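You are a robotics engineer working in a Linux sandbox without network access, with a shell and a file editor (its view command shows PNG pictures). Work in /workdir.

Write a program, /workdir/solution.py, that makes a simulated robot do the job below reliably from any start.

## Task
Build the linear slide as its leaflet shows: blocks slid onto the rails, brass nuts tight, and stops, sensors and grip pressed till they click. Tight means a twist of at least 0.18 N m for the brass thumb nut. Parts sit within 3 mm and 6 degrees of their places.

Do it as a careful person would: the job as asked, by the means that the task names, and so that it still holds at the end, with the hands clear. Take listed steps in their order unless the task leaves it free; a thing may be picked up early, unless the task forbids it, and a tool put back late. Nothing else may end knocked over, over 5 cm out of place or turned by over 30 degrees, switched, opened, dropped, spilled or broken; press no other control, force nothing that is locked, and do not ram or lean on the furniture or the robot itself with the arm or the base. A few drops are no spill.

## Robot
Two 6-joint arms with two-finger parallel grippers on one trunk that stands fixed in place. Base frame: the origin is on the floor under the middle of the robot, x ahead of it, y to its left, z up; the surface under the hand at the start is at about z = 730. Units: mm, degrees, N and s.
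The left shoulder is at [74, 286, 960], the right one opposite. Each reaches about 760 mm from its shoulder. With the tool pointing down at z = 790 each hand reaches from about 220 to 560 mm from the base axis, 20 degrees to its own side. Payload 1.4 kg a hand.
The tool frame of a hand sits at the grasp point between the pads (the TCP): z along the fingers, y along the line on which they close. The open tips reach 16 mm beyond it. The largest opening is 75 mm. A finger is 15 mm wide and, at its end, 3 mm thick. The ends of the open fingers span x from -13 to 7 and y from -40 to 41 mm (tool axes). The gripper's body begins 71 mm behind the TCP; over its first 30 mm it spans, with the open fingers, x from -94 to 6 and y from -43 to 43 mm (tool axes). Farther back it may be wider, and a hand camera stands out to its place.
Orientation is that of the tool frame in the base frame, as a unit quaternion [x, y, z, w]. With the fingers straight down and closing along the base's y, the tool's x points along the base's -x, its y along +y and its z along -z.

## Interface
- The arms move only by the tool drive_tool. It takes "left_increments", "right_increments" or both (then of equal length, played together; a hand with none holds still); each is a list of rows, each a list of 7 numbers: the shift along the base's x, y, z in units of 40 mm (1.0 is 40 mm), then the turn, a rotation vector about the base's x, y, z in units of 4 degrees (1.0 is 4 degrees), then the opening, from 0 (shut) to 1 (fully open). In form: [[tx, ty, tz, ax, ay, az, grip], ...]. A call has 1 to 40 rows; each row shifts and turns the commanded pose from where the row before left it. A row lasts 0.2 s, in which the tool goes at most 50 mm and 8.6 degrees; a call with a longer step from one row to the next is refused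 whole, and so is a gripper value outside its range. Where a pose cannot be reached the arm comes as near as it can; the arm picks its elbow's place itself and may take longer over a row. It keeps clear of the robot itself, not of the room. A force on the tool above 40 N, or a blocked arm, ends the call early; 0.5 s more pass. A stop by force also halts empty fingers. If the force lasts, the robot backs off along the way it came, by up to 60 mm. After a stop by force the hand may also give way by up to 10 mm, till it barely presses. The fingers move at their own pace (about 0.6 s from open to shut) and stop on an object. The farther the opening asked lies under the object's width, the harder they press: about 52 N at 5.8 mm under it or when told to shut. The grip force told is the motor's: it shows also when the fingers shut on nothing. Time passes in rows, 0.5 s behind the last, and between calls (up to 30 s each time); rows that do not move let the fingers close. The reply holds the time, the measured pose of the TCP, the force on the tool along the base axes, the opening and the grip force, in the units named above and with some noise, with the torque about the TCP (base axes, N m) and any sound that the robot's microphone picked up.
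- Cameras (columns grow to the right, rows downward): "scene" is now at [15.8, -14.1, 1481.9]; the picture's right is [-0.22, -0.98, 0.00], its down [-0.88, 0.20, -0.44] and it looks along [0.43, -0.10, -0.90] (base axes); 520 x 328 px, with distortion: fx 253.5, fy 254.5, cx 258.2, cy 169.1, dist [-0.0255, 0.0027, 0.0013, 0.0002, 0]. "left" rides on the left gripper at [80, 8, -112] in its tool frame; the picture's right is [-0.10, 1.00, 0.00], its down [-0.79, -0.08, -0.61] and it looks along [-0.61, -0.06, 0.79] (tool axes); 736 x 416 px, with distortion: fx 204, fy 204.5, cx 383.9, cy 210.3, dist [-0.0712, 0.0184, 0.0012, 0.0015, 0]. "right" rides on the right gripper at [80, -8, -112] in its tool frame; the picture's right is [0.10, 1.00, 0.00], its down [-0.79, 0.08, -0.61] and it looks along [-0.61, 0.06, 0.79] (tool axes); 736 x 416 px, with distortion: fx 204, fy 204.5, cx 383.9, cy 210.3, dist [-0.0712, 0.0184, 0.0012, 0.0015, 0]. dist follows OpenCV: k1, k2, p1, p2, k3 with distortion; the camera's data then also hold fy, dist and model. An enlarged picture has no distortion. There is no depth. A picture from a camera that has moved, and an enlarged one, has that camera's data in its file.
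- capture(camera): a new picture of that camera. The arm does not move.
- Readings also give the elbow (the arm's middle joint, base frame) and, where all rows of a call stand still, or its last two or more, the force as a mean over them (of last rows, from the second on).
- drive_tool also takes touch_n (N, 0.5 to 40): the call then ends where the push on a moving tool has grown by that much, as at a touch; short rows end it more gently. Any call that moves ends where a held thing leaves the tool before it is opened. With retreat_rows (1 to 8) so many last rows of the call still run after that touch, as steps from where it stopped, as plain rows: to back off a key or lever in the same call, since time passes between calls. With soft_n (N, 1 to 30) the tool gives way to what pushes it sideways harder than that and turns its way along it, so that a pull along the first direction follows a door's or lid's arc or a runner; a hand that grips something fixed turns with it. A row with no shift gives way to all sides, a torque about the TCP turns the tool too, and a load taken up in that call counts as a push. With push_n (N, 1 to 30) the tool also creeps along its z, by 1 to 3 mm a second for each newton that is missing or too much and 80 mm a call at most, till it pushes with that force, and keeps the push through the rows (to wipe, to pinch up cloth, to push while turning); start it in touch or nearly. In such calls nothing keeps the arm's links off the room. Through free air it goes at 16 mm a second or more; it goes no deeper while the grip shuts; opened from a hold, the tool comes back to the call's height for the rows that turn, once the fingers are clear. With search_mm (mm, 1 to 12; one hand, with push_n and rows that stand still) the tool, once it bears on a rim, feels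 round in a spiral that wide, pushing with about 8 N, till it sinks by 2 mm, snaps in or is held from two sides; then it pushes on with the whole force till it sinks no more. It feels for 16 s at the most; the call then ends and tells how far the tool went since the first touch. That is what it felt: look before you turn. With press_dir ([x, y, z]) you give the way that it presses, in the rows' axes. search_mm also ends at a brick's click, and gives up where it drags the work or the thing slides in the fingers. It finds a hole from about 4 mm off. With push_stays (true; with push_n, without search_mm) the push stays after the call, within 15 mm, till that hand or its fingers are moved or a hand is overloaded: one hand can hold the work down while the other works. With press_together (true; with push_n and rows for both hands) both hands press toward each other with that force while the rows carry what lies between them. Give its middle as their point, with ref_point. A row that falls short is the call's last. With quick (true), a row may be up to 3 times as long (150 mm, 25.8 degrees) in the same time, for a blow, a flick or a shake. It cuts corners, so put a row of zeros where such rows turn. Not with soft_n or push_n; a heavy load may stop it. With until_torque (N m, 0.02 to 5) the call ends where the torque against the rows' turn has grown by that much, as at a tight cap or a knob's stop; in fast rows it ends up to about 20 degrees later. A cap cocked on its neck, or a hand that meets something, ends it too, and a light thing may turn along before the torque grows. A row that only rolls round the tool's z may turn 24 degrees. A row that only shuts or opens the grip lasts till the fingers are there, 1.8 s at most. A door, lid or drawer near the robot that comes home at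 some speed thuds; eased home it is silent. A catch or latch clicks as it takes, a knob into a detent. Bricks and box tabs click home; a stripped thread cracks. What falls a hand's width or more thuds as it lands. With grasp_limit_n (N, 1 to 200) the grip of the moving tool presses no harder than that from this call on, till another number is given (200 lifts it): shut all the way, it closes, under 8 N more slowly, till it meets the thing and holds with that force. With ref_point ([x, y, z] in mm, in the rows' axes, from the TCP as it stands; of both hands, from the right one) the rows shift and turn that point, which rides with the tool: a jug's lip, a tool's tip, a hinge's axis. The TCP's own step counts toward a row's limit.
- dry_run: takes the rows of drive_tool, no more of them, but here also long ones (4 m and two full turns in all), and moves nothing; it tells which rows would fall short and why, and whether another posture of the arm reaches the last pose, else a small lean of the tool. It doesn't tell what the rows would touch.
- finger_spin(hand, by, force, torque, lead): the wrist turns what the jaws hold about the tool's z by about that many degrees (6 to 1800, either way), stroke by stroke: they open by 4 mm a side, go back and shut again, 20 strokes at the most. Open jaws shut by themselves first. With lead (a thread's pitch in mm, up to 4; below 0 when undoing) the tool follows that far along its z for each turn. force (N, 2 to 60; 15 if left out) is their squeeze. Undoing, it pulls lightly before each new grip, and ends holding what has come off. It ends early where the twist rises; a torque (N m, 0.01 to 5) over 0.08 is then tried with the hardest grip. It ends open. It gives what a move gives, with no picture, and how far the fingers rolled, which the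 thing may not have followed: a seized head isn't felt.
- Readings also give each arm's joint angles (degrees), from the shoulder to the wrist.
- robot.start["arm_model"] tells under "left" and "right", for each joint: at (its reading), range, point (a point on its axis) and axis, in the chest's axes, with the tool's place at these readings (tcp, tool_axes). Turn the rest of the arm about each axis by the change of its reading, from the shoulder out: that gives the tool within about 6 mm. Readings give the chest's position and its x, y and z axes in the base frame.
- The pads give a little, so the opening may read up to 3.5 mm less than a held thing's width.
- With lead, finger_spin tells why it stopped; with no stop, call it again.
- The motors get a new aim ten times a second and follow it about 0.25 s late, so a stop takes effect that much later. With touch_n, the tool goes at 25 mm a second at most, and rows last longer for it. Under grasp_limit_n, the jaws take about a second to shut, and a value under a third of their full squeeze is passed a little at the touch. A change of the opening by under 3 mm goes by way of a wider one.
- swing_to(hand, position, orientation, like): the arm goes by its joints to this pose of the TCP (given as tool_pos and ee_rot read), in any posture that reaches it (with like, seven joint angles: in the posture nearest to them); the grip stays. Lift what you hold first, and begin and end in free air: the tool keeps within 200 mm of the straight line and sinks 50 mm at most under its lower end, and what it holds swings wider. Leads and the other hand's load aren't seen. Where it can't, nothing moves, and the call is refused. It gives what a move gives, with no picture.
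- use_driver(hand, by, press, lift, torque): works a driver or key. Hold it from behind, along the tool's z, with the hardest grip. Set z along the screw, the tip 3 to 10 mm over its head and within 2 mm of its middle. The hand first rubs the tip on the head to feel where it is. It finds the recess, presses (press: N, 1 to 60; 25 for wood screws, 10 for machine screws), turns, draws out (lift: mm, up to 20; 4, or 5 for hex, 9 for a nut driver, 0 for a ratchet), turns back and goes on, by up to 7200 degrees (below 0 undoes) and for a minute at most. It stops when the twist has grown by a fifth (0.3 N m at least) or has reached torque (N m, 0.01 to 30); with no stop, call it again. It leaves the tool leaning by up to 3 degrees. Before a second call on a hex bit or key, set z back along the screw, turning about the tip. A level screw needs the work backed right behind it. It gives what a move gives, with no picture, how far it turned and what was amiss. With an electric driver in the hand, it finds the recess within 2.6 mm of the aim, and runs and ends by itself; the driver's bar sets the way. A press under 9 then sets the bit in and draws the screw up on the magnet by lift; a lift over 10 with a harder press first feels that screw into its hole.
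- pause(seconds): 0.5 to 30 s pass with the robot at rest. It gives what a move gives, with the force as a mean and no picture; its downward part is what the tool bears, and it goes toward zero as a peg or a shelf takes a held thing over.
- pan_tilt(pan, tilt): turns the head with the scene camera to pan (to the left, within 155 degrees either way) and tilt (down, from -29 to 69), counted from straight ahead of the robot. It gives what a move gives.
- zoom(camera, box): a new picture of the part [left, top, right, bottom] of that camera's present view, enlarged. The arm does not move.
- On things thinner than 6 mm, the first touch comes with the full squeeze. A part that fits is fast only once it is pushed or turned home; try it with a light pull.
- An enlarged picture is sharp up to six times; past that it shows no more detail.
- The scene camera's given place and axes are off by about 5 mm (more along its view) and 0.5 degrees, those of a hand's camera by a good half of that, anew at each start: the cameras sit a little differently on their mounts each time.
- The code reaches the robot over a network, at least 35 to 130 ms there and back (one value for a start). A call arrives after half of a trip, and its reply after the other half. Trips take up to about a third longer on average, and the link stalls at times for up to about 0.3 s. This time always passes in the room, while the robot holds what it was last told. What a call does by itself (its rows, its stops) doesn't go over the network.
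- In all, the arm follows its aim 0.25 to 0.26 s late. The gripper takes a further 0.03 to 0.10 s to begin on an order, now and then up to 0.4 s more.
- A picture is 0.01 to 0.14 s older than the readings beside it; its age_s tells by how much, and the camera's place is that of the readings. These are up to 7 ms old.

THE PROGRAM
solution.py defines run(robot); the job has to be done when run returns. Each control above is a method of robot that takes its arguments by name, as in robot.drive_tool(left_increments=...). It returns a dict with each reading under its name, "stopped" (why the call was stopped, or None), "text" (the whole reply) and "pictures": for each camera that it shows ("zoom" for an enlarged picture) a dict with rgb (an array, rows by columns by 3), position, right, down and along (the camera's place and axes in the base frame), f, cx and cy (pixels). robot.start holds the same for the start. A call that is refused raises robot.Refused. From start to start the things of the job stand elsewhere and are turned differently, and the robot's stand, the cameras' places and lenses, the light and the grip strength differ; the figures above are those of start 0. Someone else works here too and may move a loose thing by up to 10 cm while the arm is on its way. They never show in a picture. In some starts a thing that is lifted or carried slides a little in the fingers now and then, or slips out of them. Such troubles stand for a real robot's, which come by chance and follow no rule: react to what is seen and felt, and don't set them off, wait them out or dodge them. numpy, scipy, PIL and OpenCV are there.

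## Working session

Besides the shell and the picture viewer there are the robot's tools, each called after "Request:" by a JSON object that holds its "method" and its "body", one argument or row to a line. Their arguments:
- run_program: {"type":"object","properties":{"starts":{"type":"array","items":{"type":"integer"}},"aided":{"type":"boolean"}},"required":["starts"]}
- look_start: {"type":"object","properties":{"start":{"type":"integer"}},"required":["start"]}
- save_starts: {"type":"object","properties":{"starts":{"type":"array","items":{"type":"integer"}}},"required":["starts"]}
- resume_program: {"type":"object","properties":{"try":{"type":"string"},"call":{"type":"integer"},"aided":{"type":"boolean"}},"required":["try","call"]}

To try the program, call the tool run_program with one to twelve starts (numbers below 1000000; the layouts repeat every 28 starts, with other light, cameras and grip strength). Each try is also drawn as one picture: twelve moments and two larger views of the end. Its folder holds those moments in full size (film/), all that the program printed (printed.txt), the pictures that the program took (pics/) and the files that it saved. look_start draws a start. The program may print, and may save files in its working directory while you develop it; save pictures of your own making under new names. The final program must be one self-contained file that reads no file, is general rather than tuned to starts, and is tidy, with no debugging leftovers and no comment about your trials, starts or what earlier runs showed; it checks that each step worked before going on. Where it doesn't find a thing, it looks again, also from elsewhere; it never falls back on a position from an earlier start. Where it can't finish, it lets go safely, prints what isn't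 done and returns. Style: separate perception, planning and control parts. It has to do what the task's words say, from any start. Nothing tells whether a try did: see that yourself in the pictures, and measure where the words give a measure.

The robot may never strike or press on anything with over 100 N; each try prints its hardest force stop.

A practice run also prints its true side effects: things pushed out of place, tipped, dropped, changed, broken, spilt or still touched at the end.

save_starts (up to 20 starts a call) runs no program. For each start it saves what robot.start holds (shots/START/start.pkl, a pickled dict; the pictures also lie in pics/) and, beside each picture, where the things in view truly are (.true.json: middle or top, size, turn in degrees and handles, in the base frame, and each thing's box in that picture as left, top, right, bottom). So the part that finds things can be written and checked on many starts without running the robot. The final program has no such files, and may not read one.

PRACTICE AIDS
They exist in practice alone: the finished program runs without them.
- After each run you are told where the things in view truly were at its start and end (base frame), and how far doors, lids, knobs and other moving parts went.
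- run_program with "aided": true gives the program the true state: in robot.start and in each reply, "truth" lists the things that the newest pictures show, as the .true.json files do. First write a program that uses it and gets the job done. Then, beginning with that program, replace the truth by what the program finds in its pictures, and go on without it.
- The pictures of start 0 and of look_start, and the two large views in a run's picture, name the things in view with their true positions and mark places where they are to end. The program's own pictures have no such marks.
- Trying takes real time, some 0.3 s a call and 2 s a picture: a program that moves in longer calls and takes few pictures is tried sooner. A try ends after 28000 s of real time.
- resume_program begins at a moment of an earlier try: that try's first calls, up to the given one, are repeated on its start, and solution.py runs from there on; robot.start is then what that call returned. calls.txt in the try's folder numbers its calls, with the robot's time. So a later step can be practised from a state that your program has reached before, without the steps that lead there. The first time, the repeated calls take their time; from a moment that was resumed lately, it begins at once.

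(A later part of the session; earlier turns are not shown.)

```bash
cd /workdir && cat src/p8_skills.py
```

```text
# ---------------------------------------------------------------------------------------------------
# Control: handling parts
# ---------------------------------------------------------------------------------------------------

NUT_OPENING = 36.0


def skew_of(offs):
    """The turn about the upright that squares a carriage whose blocks stand so far off their places."""
    return np.mean(offs[1] - offs[0]) / (2 * RAIL_Y)


class Hands:
    """The skills of the two arms. One arm works at a time while the other is parked."""

    def __init__(self, robot, world, eyes, ears):
        self.world, self.eyes, self.ears = world, eyes, ears
        self.arms = [Arm(robot, hand, ears) for hand in HANDS]
        self.planner, self.working = Planner(world, self.arms), self.arms[0]

    def park(self, arm):
        goal = pose((200, arm.side * 550, 1000), tool_rotation(arm.side * 30 * DEG))
        if apart(arm.pose, goal) > 60:
            arm.follow(self.planner.route(arm, goal, arm.width), pace=45, free=False)

    def travel(self, arm, goal, opening=None):
        if arm is not self.working:
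            self.park(self.working)
            self.working = arm
            arm.aim_anew()
        if opening is not None and arm.trunk_gaps(goal[None], arm.width)[0] < 40:
            arm.set_fingers(opening)
        arm.follow(self.planner.route(arm, goal, opening or 0), pace=28 if arm.held else 42, opening=opening)
        arm.aim_anew()

    def lift_off(self, arm, part):
        arm.glide(raised(arm.pose, max(part.top + 12 - apply(arm.pose, TIP)[2], 12)), free=False)

    def pick(self, leg):
        arm, part = leg.arm, leg.part
        part.pose = leg.start
        opening = self.planner.opening(arm, part.pose @ leg.grasp, leg.hold.width, part)
        rise = part.top - apply(part.pose @ leg.grasp, TIP)[2] + 6
        self.travel(arm, raised(part.pose @ leg.grasp, rise + 24), opening)
        for height, across, level in ((rise, 1.8, 4), (0, 1.0, 1.5)):
            blind = height == 0 and self.eyes.screened(arm, part)
            if not (blind or self.eyes.spot(arm, part)) or apart(part.pose, leg.start) > 12:
                raise Lost(part, "is not where it was seen")
            arm.settle(arm.skirting(raised(part.pose @ leg.grasp, height), astride=True), across, level)
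        if not self.eyes.screened(arm, part) and self.eyes.spot(arm, part):
            arm.settle(arm.skirting(part.pose @ leg.grasp, astride=True), 1.0, 1.8)
        arm.set_fingers(0)
        note(" closed", arm.width, leg.hold.width)  # dev
        if not max(leg.hold.width - (20 if leg.hold.rough else 5), 1.5) < arm.width < leg.hold.width + 2.5:
            arm.set_fingers(opening)
            self.lift_off(arm, part)
            raise Lost(part, "was not caught between the fingers")
        planned = inv(leg.grasp)
        offset = twist_between(pose(PINCH), inv(arm.pose) @ part.pose @ leg.grasp @ pose(PINCH))
        arm.held, arm.in_hand = part, motion_about(PINCH, offset * (1, 0, 1, 0, 1, 0)) @ planned
        arm.taken_from = part.pose
        self.world.misses.clear()
        if part.kind is BLOCK and any(part.distance(apply(rail.pose, rail.shape.corners)).min() < 0
                                      for rail in self.world.fitted(RAIL)):
            x = self.world.along(part)
            arm.glide(shifted(arm.pose, self.world.bed.pose[:3, 0] * (math.copysign(ENTRY_X + 6, x) - x)), free=False)
        elif self.world.ground(part.middle) == MAT_Z and self.planner.way_out(part).any():
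            note("WAYOUT", self.planner.way_out(part))  # dev
            arm.glide(shifted(arm.pose, self.planner.way_out(part) + UP), pace=6.0, free=False)
        arm.glide(raised(arm.pose, 28), free=False)

    def let_go(self, arm):
        part, arm.held = arm.held, None
        arm.set_fingers(self.planner.opening(arm, arm.pose, arm.width + 1, part))
        if abs(arm.pose[2, 1]) > 0.6:
            arm.glide(shifted(arm.pose, -DRAW_OUT * unit(arm.pose[:3, 2] * (1, 1, 0))), pace=6.0, free=False)
        self.lift_off(arm, part)

    def offer(self, arm, mouth, bearings, fine=True):
        """Holds the part just over the pose that mouth() gives, so that it will sink right onto it."""
        part = arm.held

        def over(height):
            way = arm.sinking_way(arm.in_hand[:3, 3])
            return shifted(mouth(), way * height / way[2]) @ inv(arm.in_hand)

        def look():
            view = self.eyes.look(arm, mouth()[:3, 3], 90 + part.kind.size * 0.6)
            if not (bearings(arm, view) & self.eyes.see_held(arm, view)):
                view = self.eyes.look(arm)
                bearings(arm, view)
                self.eyes.see_held(arm, view)

        high = raised(mouth() @ inv(arm.in_hand), 20)
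        if apart(arm.pose, high) < 25 and norm(twist_between(arm.pose, high)[3:]) < 20 * DEG:
            arm.glide(high, free=False)
        else:
            self.travel(arm, high)
        look()
        arm.glide(over(6))
        if not fine:
            return
        look()
        reach, looked = part.kind.size * 0.3 * bool(part.kind.folds), 0
        for attempt in range(18):
            at = arm.in_hand[:3, 3]
            way, miss = arm.sinking_way(at), twist_between(part.pose, mouth())
            height, across = -miss[2], norm(miss[:3] - way * miss[2] / way[2])
            note(" offer", miss[:3], miss[3:] / DEG, "across %.2f" % across)  # dev
            if across > 6 or norm(miss[3:5]) * max(part.kind.size, 80) > 4.5:
                arm.glide(over(8), free=False)
            elif not 1.5 < height < 9:
                arm.trim(arm.shoulder_step(height - 4.5))
            elif across + abs(miss[5]) * reach > 0.45 + reach / 200 + attempt / 25:
                arm.trim(arm.wrist_step(miss, at, way, reach > 0))
            elif attempt > looked + 2:
                looked = attempt + 1
                look()
            else:
                break

    def set_down(self, arm, at, fine=False):
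        """Puts the held part down on the level ground under a pose."""
        part = arm.held
        at = raised(at, self.world.ground(at[:3, 3]) - apply(at, part.shape.corners)[:, 2].min())
        self.offer(arm, lambda: at, self.eyes.see_slide, fine)
        arm.dip(part.pose[2, 3] - at[2, 3] + 2)
        note(" down", twist_between(at, part.pose)[:3])  # dev
        self.let_go(arm)
        part.pose = settled(part, self.world)

    def insert(self, arm, seat, depth, bearings):
        """Lowers the held part by depth onto its pins or into its hole; seat() gives the pose in which it ends."""
        part, allowance = arm.held, np.zeros(3)

        def left():
            return part.pose[2, 3] - seat()[2, 3]

        def look():
            view = self.eyes.look(arm, part.pose[:3, 3], 90 + part.kind.size * 0.6)
            bearings(arm, view)
            self.eyes.see_held(arm, view)
            return twist_between(seat(), part.pose)

        for _ in range(5):
            self.offer(arm, lambda: shifted(seat(), depth * UP + allowance), bearings)
            self.ears.await_click()
            arm.dip(left() - depth + 5)
            if left() > depth - 1.5:
                arm.dip(8)
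            if left() > depth - 1.5:
                # The part stands on the rim, which tells its distance along the line of sight.
                landing, sight = look()[:3], (part.pose - arm.pose @ arm.mount)[:3, 3]
                landing -= sight * np.clip(landing[2] - depth, 0, 0.7) / sight[2]
                allowance[:2] = np.clip(allowance[:2] - 0.6 * np.clip(landing[:2], -2, 2), -1.5, 1.5)
                note(" landed", landing, allowance)  # dev
            for aside in ((0, 0), (0, 0), (-1.6, 0), (0, 1.3), (0, -1.3), (1.6, 0)):
                if left() < depth - 1.5:
                    break
                note(" rub", twist_between(raised(seat(), depth), part.pose)[:3] @ rot_z(heading_of(arm.pose)), aside)  # dev
                miss = twist_between(part.pose, shifted(seat(), rot_z(heading_of(arm.pose))[:, :2] @ aside))
                arm.trim(arm.wrist_step(miss, arm.in_hand[:3, 3], UP, bool(part.kind.folds)), loaded=True)
            if 0 < left() < depth - 1.5:
                arm.glide(raised(arm.pose, -left() - 1), pace=6.0, free=False)
            if part.kind is NUT:
                self.turn(arm, part, arm.pose, 0, required(self.planner.stroke(part, arm), "start the nut")[2], 3)
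            for wiggle in (0, 2):
                note(" sunk", twist_between(seat(), part.pose)[:3], wiggle)  # dev
                if self.ears.clicked or not 2 < left() < depth - 1.5:
                    break
                arm.press(6, wiggle * DEG)
            miss = look()
            note(" in", miss[:3], miss[3:] / DEG)  # dev
            sunk = -4 < miss[2] < max(depth - 5, depth / 2)
            if self.ears.clicked or (sunk and norm(miss[:2]) < 4.5 and tilt_of(part.pose) < 0.15):
                return
            arm.glide(raised(arm.pose, depth - miss[2] + 10), free=False)
        raise Lost(part, "does not go in")

    def stop_over(self, leg):
        """Leaves the held part where a leg ends that does not lead to its site."""
        if leg.role != "holder":
            self.set_down(leg.arm, leg.end)
            return
        holder = self.world.holder
        hole = inv(holder.pose) @ leg.end
        self.insert(leg.arm, lambda: holder.pose @ hole, PIN_LENGTH, self.eyes.see_holder)
        self.let_go(leg.arm)
        leg.part.pose = holder.pose @ hole

    def click(self, arm):
        """Presses harder and harder until a click is heard."""
        for force in (10, 15, 20):
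            if not self.ears.clicked:
                arm.press(force)
                note(" pressed", force, self.ears.clicked, apply(arm.pose, PINCH))  # dev

    def press_home(self, part, height):
        """Presses with the shut fingertips on a part that stands too high; tells whether it clicked."""
        top = np.r_[part.middle[:2], part.top + height]
        arm, tool = required(self.planner.toucher(top + 3 * UP, part), f"press on the {part.kind.name}")
        self.travel(arm, raised(tool, 18), 0)
        self.eyes.see_slide(arm, self.eyes.look(arm, top, 140))
        arm.settle(tool, 1.5, 2.5)
        self.ears.await_click()
        arm.dip(apply(arm.pose, TIP)[2] - top[2] + 1)
        self.click(arm)
        self.lift_off(arm, part)
        return self.ears.clicked

    def push(self, push, see, fine=False):
        """Pushes a part along with the fingertips; see(arm) looks where it is."""
        arm, part, tip = push.arm, push.part, apply(push.tool, TIP)
        behind, goal, way = inv(part.pose) @ push.tool, part.middle + push.shift, unit(push.shift)
        self.travel(arm, raised(push.tool, part.top + 15 - tip[2]), push.opening)
        for height, across, level in ((part.shoulder + 5 - tip[2], 2, 4), (0, 1.5, 1.5)):
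            if not (see(arm) or part.fitted):
                raise Lost(part, "is not where it was seen")
            arm.settle(raised(part.pose @ behind, height), across, level)

        def gap():
            """How far the fingers are from the part along the way; below 0 if they would be in it."""
            steps = np.arange(-100, 40, 0.5)
            level = raised(arm.pose, (part.pose @ behind - arm.pose)[2] @ (*TIP, 1))
            touch = part.gaps(np.array([shifted(level, way * step) for step in steps]), gripper_balls(round(arm.width)))
            return steps[np.argmax(touch < max(touch.min(), 0) + 0.01)]

        arm.shove(part.pose @ behind, way * (max(gap(), 0) + (goal - part.middle) @ way))
        part.pose = shifted(part.pose, -way * min(gap(), 0))
        note(" pushed", goal - part.middle, "tip z", apply(arm.pose, TIP)[2] - part.pose[2, 3])  # dev
        for _ in range(12 if fine else 0):
            by = (goal - part.middle) @ way if see(arm) else 0
            if not 0.5 < by < 20:
                break
            by, before = by * 0.85, apply(arm.pose, TIP)
            arm.trim(arm.wrist_step(np.r_[way * by, 0, 0, 0], TIP, UP, False), loaded=True)
            part.pose = shifted(part.pose, way * max((apply(arm.pose, TIP) - before) @ way, 0))
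        arm.glide(shifted(arm.pose, 6 * UP - 6 * way), free=False)
        self.lift_off(arm, part)
        if not (see(arm) or part.fitted):
            raise Lost(part, "did not go where it was pushed")

    def hover(self, point):
        """Brings the tips of an open hand to a point, to look from there; gives the arm."""
        arm, tool = required(self.planner.toucher(point, None, FULL_OPENING), "get a view from above")
        self.travel(arm, tool, FULL_OPENING)
        return arm

    def inspect_blocks(self):
        """Sees where all the blocks stand, from where the hand hides none of them."""
        middle = self.world.bed.middle
        arm = self.hover(middle + 120 * UP)
        for span in (220, 170):
            self.eyes.see_runners(arm, self.eyes.look(arm, middle + 30 * UP, span))
        note(" blocks", [round(self.world.along(b), 1) for b in self.world.fitted(BLOCK)])  # dev

    def reach_carriage(self, arm, tool, opening):
        """Brings a hand down to a pose on the carriage; gives that pose as it turns out to be."""
        table = self.world.fitted(TABLE)[0]
        offset = shifted(tool, -table.middle)
        self.travel(arm, raised(tool, 35), opening)
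        for height, across, level in ((18, 2, 4), (0, 1.0, 2)):
            self.eyes.nuts_off(arm)
            arm.settle(shifted(offset, table.middle + height * UP), across, level)
        return shifted(offset, table.middle)

    def square_carriage(self):
        """Twists a skew table, with the open fingers as a wrench, until the blocks on both rails stand abreast."""
        skew, angle = skew_of(self.eyes.nuts_off(self.working)), 0.0
        if abs(skew) < 1.2 * DEG:
            return
        table = self.world.fitted(TABLE)[0]
        arm, tool = required(self.planner.wrench(table), "square the carriage")
        note("wrench", arm.hand, -math.asin(tool[2, 0]) / DEG, heading_of(tool) / DEG)  # dev
        tool = self.reach_carriage(arm, tool, FULL_OPENING)
        for _ in range(30):
            angle = math.copysign(max(angle * np.sign(skew), 7 * DEG) + DEG, skew)
            arm.glide(turned(tool, UP * angle, apply(tool, TIP)), pace=4.0, free=False)
            skew = skew_of(self.eyes.nuts_off(arm))
            note(" skew", angle / DEG, skew / DEG, twist_between(tool @ pose(TIP), arm.pose @ pose(TIP)) * (1, 1, 1, 57, 57, 57))  # dev
            clamped = abs(twist_between(tool, arm.pose)[5] - angle) > 5 * DEG
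            if abs(skew) < 0.5 * DEG or abs(angle) > 20 * DEG or clamped:
                break
        arm.glide(tool, free=False)
        self.lift_off(arm, table)

    def walk_carriage(self):
        """Takes the carriage by its post and rocks it to the middle. Pushed straight, it would stick and then dart."""
        world, eyes = self.world, self.eyes
        handle, along = world.with_rider(world.fitted(TABLE)[0])[-1], world.bed.pose[:3, 0]
        hold = handle.kind.holds[0]
        arm, tool = required(self.planner.toucher(apply(handle.pose, hold.centre), handle, hold.width + 8),
                             "take the carriage")
        self.reach_carriage(arm, tool, hold.width + 10)
        arm.set_fingers(0)
        offs = eyes.nuts_off(arm)
        force = 1.5
        for _ in range(50):
            left, worst = -(offs.max() + offs.min()) / 2, np.abs(offs).max()
            arm.rock(along * math.copysign(force, left), skew_of(offs))
            offs = eyes.nuts_off(arm)
            before, left = left, -(offs.max() + offs.min()) / 2
            note(" jog", force, before - left, left, 0)  # dev
            if (abs(left) < 0.4 and not 1 < np.abs(offs).max() < worst - 0.1) or force > 7:
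                break
            slow = abs(before) - abs(left) < min(abs(left) / 2, 0.6 if force < 3.2 else 0.25)
            force = 1.0 if before * left < 0.2 else force + 0.5 * slow
        arm.set_fingers(hold.width + 10)
        self.lift_off(arm, handle)

    def centre_carriage(self, allowed):
        for limit in (allowed, 2.5, 2.8, 3.2):
            if np.abs(self.eyes.nuts_off(self.working)).max() < limit:
                return
            self.walk_carriage()
        raise Trouble("could not bring the carriage to the middle")

    def turn(self, arm, nut, tool, start, end, force=0.0):
        """Swings the tool round a nut between two clockwise angles from a pose, while it presses down."""
        arc = [turned(tool, -UP * angle, nut.middle) for angle in np.linspace(start, end, 25)[1:]]
        arm.follow([arm.calibration.joints(T) for T in arc], 18, free=False, force=-UP * force)

    def reach_for(self, nut):
        """Brings a hand over a nut; gives the arm, its grasp at the start of a stroke, and the stroke's angle."""
        arm, tool, sweep = required(self.planner.stroke(nut), "turn the nut")
        note("strokes", arm.hand, -math.asin(tool[2, 0]) / DEG, heading_of(tool) / DEG, sweep / DEG)  # dev
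        self.travel(arm, raised(tool, 22), NUT_OPENING)
        return arm, inv(nut.pose) @ tool, sweep

    def run_down(self, nut):
        """Turns a nut down to the table with a light grip."""
        arm, grasp, sweep = self.reach_for(nut)
        left = self.eyes.turn_left(arm, nut)
        while left > 45 * DEG:
            count = math.ceil(left / sweep)
            angle = left / count
            for _ in range(min(max(count - 2, 2), 5, count)):
                arm.settle(nut.pose @ grasp, 2.5, 2.5)
                arm.set_fingers(0, grasp_limit_n=15)
                self.turn(arm, nut, nut.pose @ grasp, 0, angle, 0.5)
                nut.pose = raised(nut.pose, -PITCH * angle / (2 * math.pi))
                arm.set_fingers(NUT_OPENING, grasp_limit_n=200)
                self.turn(arm, nut, nut.pose @ grasp, angle, 0)
            before, left = left, self.eyes.turn_left(arm, nut)
            if left > before - angle / 2:
                break
        self.lift_off(arm, nut)
        required(left < 2 * math.pi, "run the nut down")

    def tighten(self, nut):
        """Turns a nut on in small steps with a firm grip until it is tight."""
        arm, grasp, sweep = self.reach_for(nut)
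        most = 0.0
        for _ in range(math.ceil(500 * DEG / sweep)):
            self.eyes.turn_left(arm, nut)
            arm.settle(nut.pose @ grasp, 1.2, 1.8)
            arm.set_fingers(0, grasp_limit_n=200)
            angle, twist = 0.0, most
            while angle < sweep - 6 * DEG and most < TWIST_AIM and (most < TWIST_LEAST or twist > most - 0.04):
                step = (12 if twist < 0.14 else 5) * DEG
                self.turn(arm, nut, nut.pose @ grasp, angle, angle + step)
                angle, twist = angle + step, arm.twist() * (arm.width > 22)
                most = max(most, twist)
                note(" turned %.0f twist %.2f" % (angle / DEG, twist), arm.width, apply(arm.pose, PINCH) - nut.pose[:3, 3], arm.robot.last[arm.hand + "_grip_force"])  # dev
            arm.set_fingers(NUT_OPENING)
            if most > TWIST_LEAST:
                break
            self.turn(arm, nut, nut.pose @ grasp, angle, 0)
        self.lift_off(arm, nut)
        required(most > TWIST_LEAST, "tighten the nut")
        nut.pose = raised(nut.pose, self.world.ground(nut.middle) - nut.pose[2, 3])

    def slacken(self, nut):
        """Undoes a nut by one stroke."""
        arm, grasp, sweep = self.reach_for(nut)
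        angle = min(sweep, 100 * DEG)
        self.turn(arm, nut, raised(nut.pose @ grasp, 22), 0, angle)
        self.eyes.turn_left(arm, nut)
        arm.settle(turned(nut.pose @ grasp, -UP * angle, nut.middle), 1.2, 1.8)
        arm.set_fingers(0, grasp_limit_n=200)
        self.turn(arm, nut, nut.pose @ grasp, angle, 0)
        nut.pose = raised(nut.pose, PITCH * angle / (2 * math.pi))
        arm.set_fingers(NUT_OPENING)
        self.lift_off(arm, nut)

    def stand_clear(self):
        """After a trouble: lifts the hands from the work, and puts down what they hold."""
        for arm in self.arms:
            if arm.held is None and arm.opening < arm.width - 1.5:
                arm.set_fingers(arm.width + 7, grasp_limit_n=200)
            if apply(arm.pose, TIP)[2] < MAT_Z + 110:
                ahead = 30 if arm.trunk_gaps(arm.pose[None], arm.width)[0] < 20 else 0
                with contextlib.suppress(Stopped):
                    arm.glide(shifted(arm.pose, (ahead, 0, 40)), pace=20, free=False)
            if arm.held is not None:
                self.set_down(arm, self.planner.resting_place(arm))
```

```bash
cd /workdir && cat src/p0_head.py src/p1_shapes.py src/p2_kinds.py
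```

```text
"""Builds the linear slide of the leaflet with two soft arms.

Parts of this file: geometry and kinematics, part models, perception, planning, control, and the job.
Lengths are in mm. Poses are 4x4 matrices. Angles are in radians unless a name says otherwise.
"""
import contextlib
import functools
import itertools
import math

import cv2
import numpy as np
from scipy.linalg import eigh
from scipy.spatial.transform import Rotation

cv2.setNumThreads(1)

DEG = math.pi / 180
HANDS = ("left", "right")
MAT_Z = 730.0
UP = np.array([0.0, 0.0, 1.0])


# ---------------------------------------------------------------------------------------------------
# Geometry and kinematics
# ---------------------------------------------------------------------------------------------------

def norm(v):
    return float(np.linalg.norm(v))


def unit(v):
    v = np.asarray(v, float)
    return v / (np.linalg.norm(v, axis=-1, keepdims=True) + 1e-12)


def wrap(angle, period=2 * math.pi):
    return (angle + period / 2) % period - period / 2


def rot(vector):
    return cv2.Rodrigues(np.asarray(vector, float).reshape(3, 1))[0]


def rotvec(R):
    return cv2.Rodrigues(np.ascontiguousarray(R[:3, :3]))[0].ravel()


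def rot_x(a):
    c, s = math.cos(a), math.sin(a)
    return np.array([[1, 0, 0], [0, c, -s], [0, s, c]])


def rot_y(a):
    c, s = math.cos(a), math.sin(a)
    return np.array([[c, 0, s], [0, 1, 0], [-s, 0, c]])


def rot_z(a):
    c, s = math.cos(a), math.sin(a)
    return np.array([[c, -s, 0], [s, c, 0], [0, 0, 1]])


def pose(p=(0, 0, 0), R=None):
    T = np.eye(4)
    T[:3, 3] = p
    if R is not None:
        T[:3, :3] = R
    return T


def flat_pose(x, y, z=0.0, yaw=0.0):
    return pose((x, y, z), rot_z(yaw))


def inv(T):
    return np.linalg.inv(T)


def apply(T, points):
    return np.asarray(points, float) @ T[:3, :3].T + T[:3, 3]


def apply_all(poses, points):
    return np.asarray(points, float) @ poses[:, :3, :3].transpose(0, 2, 1) + poses[:, None, :3, 3]


def shifted(T, by):
    return pose(by) @ T


def raised(T, by):
    return shifted(T, UP * by)


def turned(T, vector, about):
    """T turned by a rotation vector about a point."""
    R = rot(vector)
    return pose(about + R @ (T[:3, 3] - about), R @ T[:3, :3])


def nudged(T, twist):
    """T shifted by twist[:3] and turned about its own origin by twist[3:], both along the outer axes."""
    return pose(T[:3, 3] + twist[:3], rot(twist[3:]) @ T[:3, :3])


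def twist_between(A, B):
    """The twist that nudges A into B."""
    return np.r_[B[:3, 3] - A[:3, 3], rotvec(B[:3, :3] @ A[:3, :3].T)]


def between(A, B, share):
    return nudged(A, share * twist_between(A, B))


def apart(A, B):
    return norm(A[:3, 3] - B[:3, 3])


def yaw_of(T):
    return math.atan2(T[1, 0], T[0, 0])


def tilt_of(T):
    return math.acos(np.clip(T[2, 2], -1, 1))


def quat_matrix(q):
    return Rotation.from_quat(q).as_matrix()


def quaternion(T):
    return Rotation.from_matrix(T[:3, :3]).as_quat()


TOOL_DOWN = np.diag([-1.0, 1.0, -1.0])


def tool_rotation(heading, lean=0.0, roll=0.0):
    """Fingers down, facing the heading, with their tips swung ahead by lean and sideways by roll."""
    return rot_z(heading) @ rot_x(roll) @ rot_y(-lean) @ TOOL_DOWN


def heading_of(T):
    return math.atan2(-T[0, 1], T[1, 1])


class Kinematics:
    """One arm. Its joints: swing, shoulder, elbow, wrist pitch, wrist yaw and roll."""

    SHOULDER, UPPER, FORE, WRIST = 20.0, 264.0, (245.0, 60.0), 74.0
    TCP = np.array([-44.0, 0.0, -166.3])

    def __init__(self, hand):
        side = 1 if hand == "left" else -1
        self.base = np.array([60.0, 300.0 * side, 960.0])
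        self.sign = np.array([-side, 1, 1, 1, side, side])
        ends = np.array([self.from_readings([-148, -88, 0, 2, -88, 2, -118]),
                         self.from_readings([173, 118, 0, 175, 88, 178, 118])])
        self.low, self.high = ends.min(0), ends.max(0)

    def from_readings(self, degrees):
        return (np.delete(np.asarray(degrees, float), 2) - [0, 0, 90, 90, 90, 0]) * self.sign * DEG

    def chain(self, q):
        """The tool's pose, and a point and the direction of each joint's axis."""
        R0 = rot_z(q[0])
        shoulder = self.base + R0[:, 0] * self.SHOULDER
        elbow = shoulder + R0 @ rot_y(q[1])[:, 2] * self.UPPER
        wrist = elbow + R0 @ rot_y(q[1] + q[2]) @ [self.FORE[0], 0, self.FORE[1]]
        R3 = R0 @ rot_y(q[1] + q[2] + q[3])
        centre = wrist - R3[:, 2] * self.WRIST
        R5 = R3 @ rot_x(q[4]) @ rot_z(q[5])
        points = np.array([self.base, shoulder, elbow, wrist, centre, centre])
        axes = np.array([UP, R0[:, 1], R0[:, 1], R0[:, 1], R3[:, 0], R5[:, 2]])
        return pose(centre + R5 @ self.TCP, R5 @ TOOL_DOWN), points, axes

    def forward(self, q):
        return self.chain(q)[0]

    def jacobian(self, q, at=(0, 0, 0)):
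        """The twist that each joint gives to a point of the tool."""
        T, points, axes = self.chain(q)
        return np.vstack([np.cross(axes, apply(T, at) - points).T, axes.T])

    def inverse(self, T):
        """Elbow-up joints for one or many poses, and the mm of stretch that the arm has left there."""
        R = T[..., :3, :3] @ TOOL_DOWN
        centre = T[..., :3, 3] - R @ self.TCP - self.base
        swing = np.arctan2(centre[..., 1], centre[..., 0])
        c, s = np.cos(swing)[..., None], np.sin(swing)[..., None]
        ahead, aside = c * R[..., 0, :] + s * R[..., 1, :], c * R[..., 1, :] - s * R[..., 0, :]
        yaw = np.arcsin(np.clip(-aside[..., 2], -1, 1))
        pitch, roll = np.arctan2(ahead[..., 2], R[..., 2, 2]), np.arctan2(aside[..., 0], aside[..., 1])
        r = np.hypot(centre[..., 0], centre[..., 1]) - self.SHOULDER + self.WRIST * np.sin(pitch)
        z = centre[..., 2] + self.WRIST * np.cos(pitch)
        span, fore = np.hypot(r, z), math.hypot(*self.FORE)
        bend = np.arccos(np.clip((span ** 2 - self.UPPER ** 2 - fore ** 2) / (2 * self.UPPER * fore), -1, 0.985))
        shoulder = np.arctan2(r, z) - np.arctan2(fore * np.sin(bend), self.UPPER + fore * np.cos(bend))
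        elbow = bend - math.atan2(*self.FORE)
        return np.stack([swing, shoulder, elbow, pitch - shoulder - elbow, yaw, roll], -1), self.UPPER + fore - span

    def room(self, q):
        """The least angle that a joint has left to an end of its range."""
        return np.minimum(q - self.low, self.high - q).min(-1)


# ---------------------------------------------------------------------------------------------------
# Models of the parts and of the gripper
# ---------------------------------------------------------------------------------------------------

UNSEEN = (0, 0)


def rectangle(length, width, z, x=0.0, y=0.0):
    return np.array([[x + a * length / 2, y + b * width / 2, z] for a, b in ((-1, -1), (1, -1), (1, 1), (-1, 1))])


def section(x, width, low, high):
    return np.array([[x, -width / 2, low], [x, width / 2, low], [x, width / 2, high], [x, -width / 2, high]])


def circle(radius, z, x=0.0, y=0.0, count=16):
    a = np.arange(count) * 2 * math.pi / count
    return np.column_stack([x + radius * np.cos(a), y + radius * np.sin(a), np.full(count, float(z))])


class Shape:
    """Convex solids, which hide what is behind them, and sampled edges, which are looked for in pictures.

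    An edge sample holds a point, a tangent, the normals of its two faces, the length that it stands for,
    and how well it shows as an outline and as a crease. A solid's tint tells whether it has the colour
    by which its part is found (1), may have it (0), or has another (-1).
    """

    def __init__(self):
        self.edges = np.zeros((0, 15))
        self.barrels, self.solids, self.patches = [], [], []
        self.corners = np.zeros((0, 3))
        self.tint = 1

    def tinted(self, tint):
        self.tint = tint
        return self

    def patch(self, corners, tint):
        self.patches.append((corners, tint))
        return self

    def _edge(self, points, tangents, first, second, length, outline, crease):
        columns = [np.broadcast_to(c, (len(points), 3))
                   for c in (points, tangents, first, second, (length, outline, crease))]
        self.edges = np.vstack([self.edges, np.hstack(columns)])

    def line(self, a, b, first=UP, second=UP, outline=1.0, crease=1.0):
        a, b = np.asarray(a, float), np.asarray(b, float)
        length = norm(b - a)
        count = int(length / (1.2 if length > 100 else 0.6) + 0.01)
        if count > 0 and max(outline, crease) > 0:
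            t = (np.arange(count)[:, None] + 0.5) / count
            self._edge(a + t * (b - a), unit(b - a), first, second, length / count, outline, crease)
        return self

    def ring(self, radius, z, x=0.0, y=0.0, below=(0, 1), above=(0, 1), outline=1.0, crease=1.0):
        """A circular edge; its faces' normals are given as (outward, upward)."""
        count = 12 * math.ceil(radius * 0.85)
        out = circle(1, 0, count=count)
        self._edge(out * radius + (x, y, z), np.cross(UP, out), out * below[0] + UP * below[1],
                   out * above[0] + UP * above[1], 2 * math.pi * radius / count, outline, crease)
        return self

    def prism(self, low, high, foot=(0.3, 0.3), sides=(0.6, 0.2), top=(1.0, 0.8)):
        """The convex solid between two polygons, with weights (outline, crease) for its three kinds of edges."""
        low, high = np.asarray(low, float), np.asarray(high, float)
        corners = np.vstack([low, high])
        middle, after = corners.mean(0), np.roll(np.arange(len(low)), -1)
        anchors = np.vstack([(low + high + low[after] + high[after]) / 4, low[:1], high[:1]])
        normals = unit(np.vstack([np.cross(high[after] - low, high - low[after]),
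                                  [np.cross(p[1] - p[0], p[2] - p[0]) for p in (low, high)]]))
        normals *= np.sign(np.sum(normals * (anchors - middle), 1))[:, None]
        self.solids.append((normals, np.sum(normals * anchors, 1), middle,
                            np.linalg.norm(corners - middle, axis=1).max()))
        self.corners = np.vstack([self.corners, corners])
        for i, j in enumerate(after):
            self.line(low[i], low[j], normals[i], normals[-2], *foot)
            self.line(high[i], high[j], normals[i], normals[-1], *top)
            self.line(low[j], high[j], normals[i], normals[j], *sides)
        return self.patch(corners, self.tint)

    def bulk(self, low, high):
        return self.prism(low, high, UNSEEN, UNSEEN, UNSEEN)

    def lathe(self, profile, x=0.0, y=0.0, foot=(0.3, 0.3), outline=1.0, crease=0.5):
        """A round solid about an upright axis; the profile lists (radius, z) upwards."""
        steps = list(zip(profile, profile[1:]))
        normals = [(0, -1)] + [unit((b[1] - a[1], a[0] - b[0])) for a, b in steps] + [(0, 1)]
        for i, (radius, z) in enumerate(profile):
            self.ring(radius, z, x, y, normals[i], normals[i + 1], *(foot if i == 0 else (outline, crease)))
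        for a, b in steps:
            self.bulk(circle(*a, x, y, 12), circle(*b, x, y, 12))
            if a[0] == b[0]:
                self.barrels.append((x, y, a[0], a[1], b[1], outline))
        return self

    def seen_edges(self, eye):
        """Points, tangents, lengths and weights of the edges that face an eye in the shape's frame."""
        e = self.edges
        sight = unit(eye - e[:, :3])
        first, second = np.sum(sight * e[:, 6:9], 1), np.sum(sight * e[:, 9:12], 1)
        weight = np.where(np.minimum(first, second) > 0, e[:, 14], e[:, 13]) * (np.maximum(first, second) > 0.1)
        parts = [np.column_stack([e[:, :6], e[:, 12], weight])[weight > 0]]
        for x, y, radius, low, high, outline in self.barrels:
            distance = math.hypot(eye[0] - x, eye[1] - y)
            if distance > radius * 1.2:
                z = np.arange(low + 0.3, high, 0.6)
                for side in (-1, 1):
                    a = math.atan2(eye[1] - y, eye[0] - x) + side * math.acos(radius / distance)
                    rows = np.tile([x + radius * math.cos(a), y + radius * math.sin(a), 0, 0, 0, 1, 0.6, outline],
                                   (len(z), 1))
                    rows[:, 2] = z
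                    parts.append(rows)
        return np.vstack(parts)

    def hides(self, eye, points, grow):
        """Which sight lines from the eye to the points pass through the shape, grown by some mm."""
        hidden = np.zeros(len(points), bool)
        sight = points - eye
        length = np.linalg.norm(sight, axis=1) + 1e-9
        for normals, offsets, middle, radius in self.solids:
            ahead = sight @ (middle - eye) / length
            miss = norm(middle - eye) ** 2 - ahead ** 2 + (ahead - np.clip(ahead, 0, length)) ** 2
            near = np.flatnonzero(miss < (radius + 2 * max(grow, 0)) ** 2)
            if len(near):
                rate = sight[near] @ normals.T
                t = (offsets + grow - normals @ eye) / np.where(np.abs(rate) < 1e-9, 1e-9, rate)
                enter, leave = np.where(rate < 0, t, 0).max(1), np.where(rate >= 0, t, 1).min(1)
                hidden[near] |= np.maximum(enter, 0) < np.minimum(leave, 1)
        return hidden


SIGNS = (-1, 1)
CORNERS = list(itertools.product(SIGNS, SIGNS))
BED_TOP, RAIL_Y, RAIL_HEIGHT, BLOCK_X, BLOCK_HEIGHT, TABLE_TOP, STOP_X = 14.0, 36.0, 14.0, 28.2, 22.0, 8.0, 86.0
HOLDER_TOP, HOLDER_HOLES = 25.4, (-78.0, -26.0, 26.0, 78.0)
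PIN_LENGTH, RIDE, PITCH = 22.0, 2.0, 1.0
# Where along the bed a block is set down, and where the nose of its rail has entered it.
ENTRY_X, NOSE_X = 134.0, 128.0
# Twists in N m. Both lie well above the 0.18 that is asked for, as the wrist's friction is only roughly known.
TWIST_AIM, TWIST_LEAST = 0.38, 0.28


def bed_shape(pin=11.0, pin_r=2.4, scale_pin=11.0, tab=8.2, tab_l=15.0, tab_w=7.0, plate=12.0):
    top = BED_TOP
    shape = Shape().prism(rectangle(330, 170, top - plate), rectangle(330, 170, top), foot=(0.2, 0.2), top=(1, 0.5))
    shape.tinted(0)
    for a, b in CORNERS:
        shape.ring(2.95, top, a * STOP_X, b * RAIL_Y)
        shape.lathe([(pin_r, top), (pin_r, top + pin - 2), (1.5, top + pin)], a * 50, b * RAIL_Y, UNSEEN, 0.7, 1)
    for a in SIGNS:
        shape.lathe([(pin_r, top), (pin_r, top + scale_pin - 2), (1.5, top + scale_pin)], a * 62, -73, UNSEEN, 0.7, 1)
        shoulder = rectangle(tab_l, tab_w, top + tab - 2, a * 50, 73)
        shape.prism(rectangle(tab_l, tab_w, top, a * 50, 73), shoulder, sides=(0.3, 0))
        shape.prism(shoulder, rectangle(tab_l - 2, tab_w - 2, top + tab, a * 50, 73), foot=UNSEEN)
    return shape


def rail_shape(width=16.0, foot=12.0, neck=6.7, flat=97.8, tip=103.0, nose_w=12.3, nose_z=11.0, hole=2.9):
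    shape = Shape().prism(rectangle(2 * flat, width, 12), rectangle(2 * flat, width, RAIL_HEIGHT), UNSEEN, UNSEEN)
    shape.tinted(0).bulk(rectangle(2 * flat, width, neck), rectangle(2 * flat, width, 12))
    shape.bulk(rectangle(2 * tip, foot, 0), rectangle(2 * tip, foot, neck))
    for a in SIGNS:
        for x in (a * 50, a * STOP_X):
            shape.ring(hole, RAIL_HEIGHT, x).ring(hole, 0, x, below=(0, -1), above=(0, -1))
        under = unit((0, a * 0.45, -0.89))
        for y, z in ((a * width / 2, neck), (a * foot / 2, 0)):
            shape.line((-flat, y, z), (flat, y, z), under, under)
        shape.bulk(section(a * flat, width, neck, RAIL_HEIGHT), section(a * tip, nose_w, neck, nose_z))
        slope = unit((a * (RAIL_HEIGHT - nose_z), 0, tip - flat))
        shape.line((a * tip, -nose_w / 2, nose_z), (a * tip, nose_w / 2, nose_z), slope, slope)
        for b in SIGNS:
            shape.line((a * flat, b * width / 2, RAIL_HEIGHT), (a * tip, b * nose_w / 2, nose_z), slope, slope)
            shape.line((b * tip, a * nose_w / 2, 0), (b * tip, a * nose_w / 2, nose_z), under, under, 2, 2)
    return shape


def block_shape(length=56.0, width=34.0, steel=20.1, stud=2.8, tip=2.0, top=42.0, bevel=1.0, slot_w=17.2, slot_z=12.6,
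                lip=4.0, neck=13.0):
    shape = Shape().tinted(0).prism(rectangle(length, width, 0), rectangle(length, width, BLOCK_HEIGHT), UNSEEN)
    shape.patch(rectangle(2 * steel, width, BLOCK_HEIGHT), -1)
    for a in SIGNS:
        end, out = a * length / 2, (a, 0, 0)
        shape.patch(np.vstack([section(x, width, 0, BLOCK_HEIGHT) for x in (end, a * steel)]), 1)
        shape.line((a * steel, -width / 2, BLOCK_HEIGHT), (a * steel, width / 2, BLOCK_HEIGHT))
        shape.line((end, -slot_w / 2, slot_z), (end, slot_w / 2, slot_z), out, out)
        for b in SIGNS:
            outline = [(slot_w, slot_z), (slot_w, lip), (neck, lip), (neck, 0), (width, 0)]
            for (w0, z0), (w1, z1) in zip(outline, outline[1:]):
                shape.line((end, b * w0 / 2, z0), (end, b * w1 / 2, z1), out, out, 0, 0.3 if z0 else 0.8)
            side = (0, b, 0)
            shape.line((a * steel, b * width / 2, 0), (a * steel, b * width / 2, BLOCK_HEIGHT), side, side, 0, 0.5)
            shape.line((a * steel, b * width / 2, 0), (end, b * width / 2, 0), side, side, 0, 0.5)
    return shape.lathe([(stud, BLOCK_HEIGHT), (stud, top - bevel), (tip, top)], foot=UNSEEN, outline=0.6)


def table_shape(length=110.0, width=108.0, hole=3.85, post=7.0, tip=5.7, top=36.0, bevel=2.0):
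    shape = Shape().prism(rectangle(length, width, 6), rectangle(length, width, TABLE_TOP), UNSEEN, UNSEEN)
    shape.tinted(0).bulk(rectangle(length, width, 0), rectangle(length, width, 6))
    for a, b in CORNERS:
        shape.ring(hole, TABLE_TOP, a * BLOCK_X, b * RAIL_Y, crease=2.0)
    return shape.lathe([(post, TABLE_TOP), (post, top - bevel), (tip, top)], foot=UNSEEN, outline=0.6)


def bar_shape(length=144.0, width=16.0, height=14.0, hole=2.9):
    shape = Shape().prism(rectangle(length, width, 0), rectangle(length, width, height), (0.5, 0.5), top=(1, 0.4))
    return shape.ring(hole, height, 62).ring(hole, height, -62)


def nut_shape(radius=12.7, rim=12.2, low=5.0, top=15.0, bevel=0.8, hole=3.15, hub=7.0):
    shape = Shape().tinted(0).lathe([(hub, 0), (hub, low)], foot=(0.7, 0.7), outline=0.5, crease=0)
    shape.lathe([(radius, low), (radius, top - bevel), (rim, top)], foot=(0.5, 0.5))
    shape.ring(hole, top).ring(hole, 0, below=(0, -1), above=(0, -1))
    return shape.patch(circle(rim, top), 1).patch(circle(rim, low), 1)


def stop_shape(pin=2.5, tip=1.7, point=1.5, head=11.9, neck=22.0, bevel=2.5, rim=10.5, top=38.0):
    shape = Shape().tinted(-1).lathe([(tip, 0), (pin, point), (pin, neck)], foot=(0.5, 0.5), outline=0.7, crease=0.2)
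    return shape.tinted(1).lathe([(head, neck), (head, top - bevel), (rim, top)], foot=(1, 0.6), crease=0.3)


def grip_shape(radius=12.9, shoulder=20.0, rim=9.0, top=26.0):
    shape = Shape().lathe([(radius, 0), (radius, shoulder), (rim, top)], foot=(0.3, 0.3), crease=0.2)
    return shape.ring(7.5, 0, below=(0, -1), above=(0, -1), crease=0.5)


def sensor_shape(length=28.0, width=16.0, top=25.4, seam=8.5, lamp=2.5, lamp_z=26.0):
    shape = Shape().prism(rectangle(length, width, 0), rectangle(length, width, top), (0.6, 0.6)).ring(lamp, lamp_z)
    corners = rectangle(length, width, seam)
    for a, b in zip(corners, np.roll(corners, -1, 0)):
        out = unit(np.cross(b - a, UP))
        shape.line(a, b, out, out, 0, 0.4)
    return shape


def holder_shape():
    shape = Shape().prism(rectangle(190, 40, 0), rectangle(190, 40, HOLDER_TOP))
    for x in HOLDER_HOLES:
        shape.ring(3.35, HOLDER_TOP, x, crease=2.0)
    return shape


def box(length, width, low, high, x=0.0, y=0.0):
    """A volume: its middle, its half sizes, and the radius by which it is widened sideways."""
    return np.array([x, y, (low + high) / 2, length / 2, width / 2, (high - low) / 2, 0])


def drum(radius, low, high, x=0.0, y=0.0):
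    return np.array([x, y, (low + high) / 2, 0, 0, (high - low) / 2, radius])


class Hold:
    """A way to pinch a part: where, across which of its axes (None: any) and how wide, and how awkward it is.

    A rough hold leaves the part's turn to chance, so it only serves to move the part to another place on the mat.
    """

    def __init__(self, centre, axis, width, cost=0.0, rough=False):
        self.centre, self.axis, self.width, self.cost, self.rough = np.array(centre, float), axis, width, cost, rough


class Kind:
    """A sort of thing. It looks the same after a turn by 1/folds of a circle about its z; round things have 0 folds."""

    def __init__(self, name, count, colours, folds, shape, volumes, holds=(), tumbles=(), weight=0.0):
        self.name, self.count, self.colours, self.folds = name, count, colours.split(), folds
        self.shape, self.volumes, self.holds, self.weight = shape, volumes, holds, weight
        self.middle = volumes[0][:3]
        self.size = 2 * np.linalg.norm(shape.corners - self.middle, axis=1).max()
        self.balls = np.pad(np.vstack([shape.edges[::12, :3], shape.corners[::2]]), ((0, 0), (0, 1)))
        self.rests = [self.resting(R) for R in (np.eye(3), *tumbles)]

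    def resting(self, R):
        """The pose with this rotation that lies on z = 0 with its middle over the origin."""
        middle = R @ self.middle
        return pose((-middle[0], -middle[1], -(self.shape.corners @ R[2]).min()), R)

    def yaws(self, rest, step):
        """The turns about the upright, so many degrees apart, by which a resting pose looks different."""
        period = 360 if abs(rest[2, 2]) < 0.99 else 360 // self.folds if self.folds else 1
        return np.arange(0, period, step) * DEG


ON_SIDE, ON_END, ON_HEAD = rot_x(90 * DEG), rot_y(90 * DEG), rot_y(180 * DEG)

BED = Kind("bed", 1, "dark", 1, bed_shape(),
           [box(330, 170, 0, BED_TOP)] + [drum(2.5, 0, 25, a * 50, b * RAIL_Y) for a, b in CORNERS]
           + [drum(2.5, 0, 25, a * 62, -73) for a in SIGNS] + [box(15, 7, 0, 22.5, a * 50, 73) for a in SIGNS])
HOLDER = Kind("holder", 1, "wood", 2, holder_shape(), [box(190, 40, 0, HOLDER_TOP)])
RAIL = Kind("rail", 2, "light steel", 2, rail_shape(), [box(206, 16, 0, RAIL_HEIGHT)],
            [Hold((x, y, z), axis, width, (x / 30) ** 2) for x in (0, -20, 20, -40, 40, -65, 65)
             for y, z, axis, width in ((0, 11, "y", 16), (5.5, 7, "z", 14), (0, 0, "y", 12))],
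            [ON_SIDE, ON_HEAD], weight=3.0)
BLOCK = Kind("block", 4, "green", 2, block_shape(), [box(56, 34, 0, BLOCK_HEIGHT), drum(3, 22, 42)],
             [Hold((0, 0, 14), "y", 34), Hold((0, 0, 14), "x", 56, 1), Hold((0, 0, 33), None, 5.6, 4)],
             [ON_SIDE, ON_END, rot_x(127 * DEG), rot_y(142.4 * DEG)], weight=1.2)
STOP = Kind("stop", 4, "red", 0, stop_shape(), [drum(12, PIN_LENGTH, 38), drum(2.5, 0, PIN_LENGTH)],
            [Hold((0, 0, 32.5), "y", 24), Hold((0, 0, 27.5), "y", 24, 0.5)], [ON_END, ON_HEAD, rot_y(66 * DEG)])
TABLE = Kind("table", 1, "light steel", 2, table_shape(), [box(110, 108, 0, TABLE_TOP), drum(7, 8, 36)],
             [Hold((0, 0, 24), None, 14)], weight=2.5)
NUT = Kind("nut", 4, "yellow", 0, nut_shape(), [drum(13, 0, 15)],
           [Hold((0, 0, 11.5), "y", 25.5), Hold((0, 0, 7.5), "y", 25.5, 1)], [ON_END, ON_HEAD, rot_y(41.3 * DEG)])
GRIP = Kind("grip", 1, "grey dim dark", 0, grip_shape(), [drum(13, 0, 26)],
            [Hold((0, 0, 13), "y", 26)], [ON_END, ON_HEAD])
BLUE, YELLOW = (Kind(colour + " sensor", 1, colour, 2, sensor_shape(), [box(28, 16, 0, 25.4)],
                     [Hold((0, 0, 16), "x", 28), Hold((0, 0, 16), "y", 16, 0.3), Hold((0, 0, 20.5), "x", 28, 0.8),
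                      Hold((0, 4.5, 20.5), "x", 28, 2), Hold((0, 0, 14), None, 32, 2, rough=True)],
                     [ON_SIDE, ON_END, ON_HEAD]) for colour in ("blue", "yellow"))
BAR = Kind("scale bar", 1, "light steel", 1, bar_shape(), [box(144, 16, 0, 14)],
           [Hold((x, 0, 11), "y", 16, (x / 40) ** 2) for x in (0, -22, 22, -45, 45)])
PART_KINDS = (TABLE, RAIL, BAR, BLOCK, STOP, YELLOW, NUT, BLUE, GRIP)

FULL_OPENING = 75.0
PINCH, TIP = np.array([-1.0, 0.0, 11.0]), np.array([0.0, 0.0, 16.0])
# A finger in sections along the tool's z: z, x of its far edge, its thickness at its near and at its far edge.
FINGER = np.array([[16.0, -5.7, 2.7, 2.7], [7.5, -14.3, 4.2, 3.2], [-11.3, -27.4, 7.6, 5.5], [-26.5, -35.5, 13.9, 8.0],
                   [-45.0, -66.0, 20.0, 12.0], [-56.0, -100.0, 23.5, 20.0], [-67.0, -100.0, 23.5, 23.5]])
FINGER_NEAR = 5.2


@functools.lru_cache(None)
def gripper_shape(opening):
    shape = Shape().bulk(rectangle(106, 130, -62, -44), rectangle(106, 130, -92, -44))
    shape.bulk(rectangle(70, 70, -92, -44), rectangle(70, 70, -220, -44))
    for a in SIGNS:
        y = opening / 2
        cuts = [np.array([[FINGER_NEAR, y, z], [FINGER_NEAR, y + thick, z], [far, y + thin, z], [far, y, z]])
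                * (1, a, 1) for z, far, thick, thin in FINGER]
        for low, high in zip(cuts, cuts[1:]):
            shape.bulk(low, high)
        for low, high in zip(cuts[:3], cuts[1:]):
            shape.line(low[1], high[1], (1, 0, 0), (1, 0, 0)).line(low[3], high[3], (0, -a, 0), (0, -a, 0))
        shape.line(cuts[0][0], cuts[0][1], (1, 0, 0), (1, 0, 0), 3, 3)
        shape.line(cuts[0][0], cuts[0][3], (0, -a, 0), (0, -a, 0))
    return shape


@functools.lru_cache(None)
def gripper_balls(opening):
    """Balls (x, y, z, radius) that cover the gripper's surface; all but the fingers' ends carry a margin."""
    balls = [(80, 0, -112, 22), (30, 0, -112, 12), (-44, 0, -125, 38), (-44, 0, -170, 45)]
    balls += [(x, y, -80, 14) for x in (-88, -44, 0) for y in (-38, 0, 38)]
    for z in (16, 12, 7.5, 2, -4, -11, -18, -26, -35, -45, -51, -56, -66):
        far, thick, thin = (np.interp(-z, -FINGER[:, 0], FINGER[:, i]) for i in (1, 2, 3))
        spots = [*np.linspace((FINGER_NEAR, thick), (far, thin), 3 if z > 0 else 4), (far, 0), (FINGER_NEAR, 0)]
        balls += [(x, a * (opening / 2 + y), z, max(-z / 10 - 2, 0)) for x, y in spots for a in SIGNS]
    return np.array(balls)


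COARSE_BALLS = np.array([(-10, 0, -5, 38), (-25, 0, -55, 55), (-75, 0, -65, 55), (60, 0, -112, 60), (-44, 0, -150, 85)])
SIGHT_BALLS = np.linspace((80, 0, -112, 0), (*PINCH, 18), 12)


@functools.lru_cache(None)
def guard_balls(opening):
    """Balls about the gripper that the robot's own controller keeps off its trunk."""
    balls = [(86, 0, -123, 32), (-44, 0, -110, 58), (-44, 0, -170, 43)]
    for a in SIGNS:
        finger = [(x, a * (opening / 2 + y), z, 17) for x, y, z in ((4, 23.5, -59), (-91, 23.5, -59), (4, 1.5, 10.5))]
        balls += [ball for ends in itertools.combinations(finger, 2) for ball in np.linspace(*ends, 5)]
    return np.array(balls)
```

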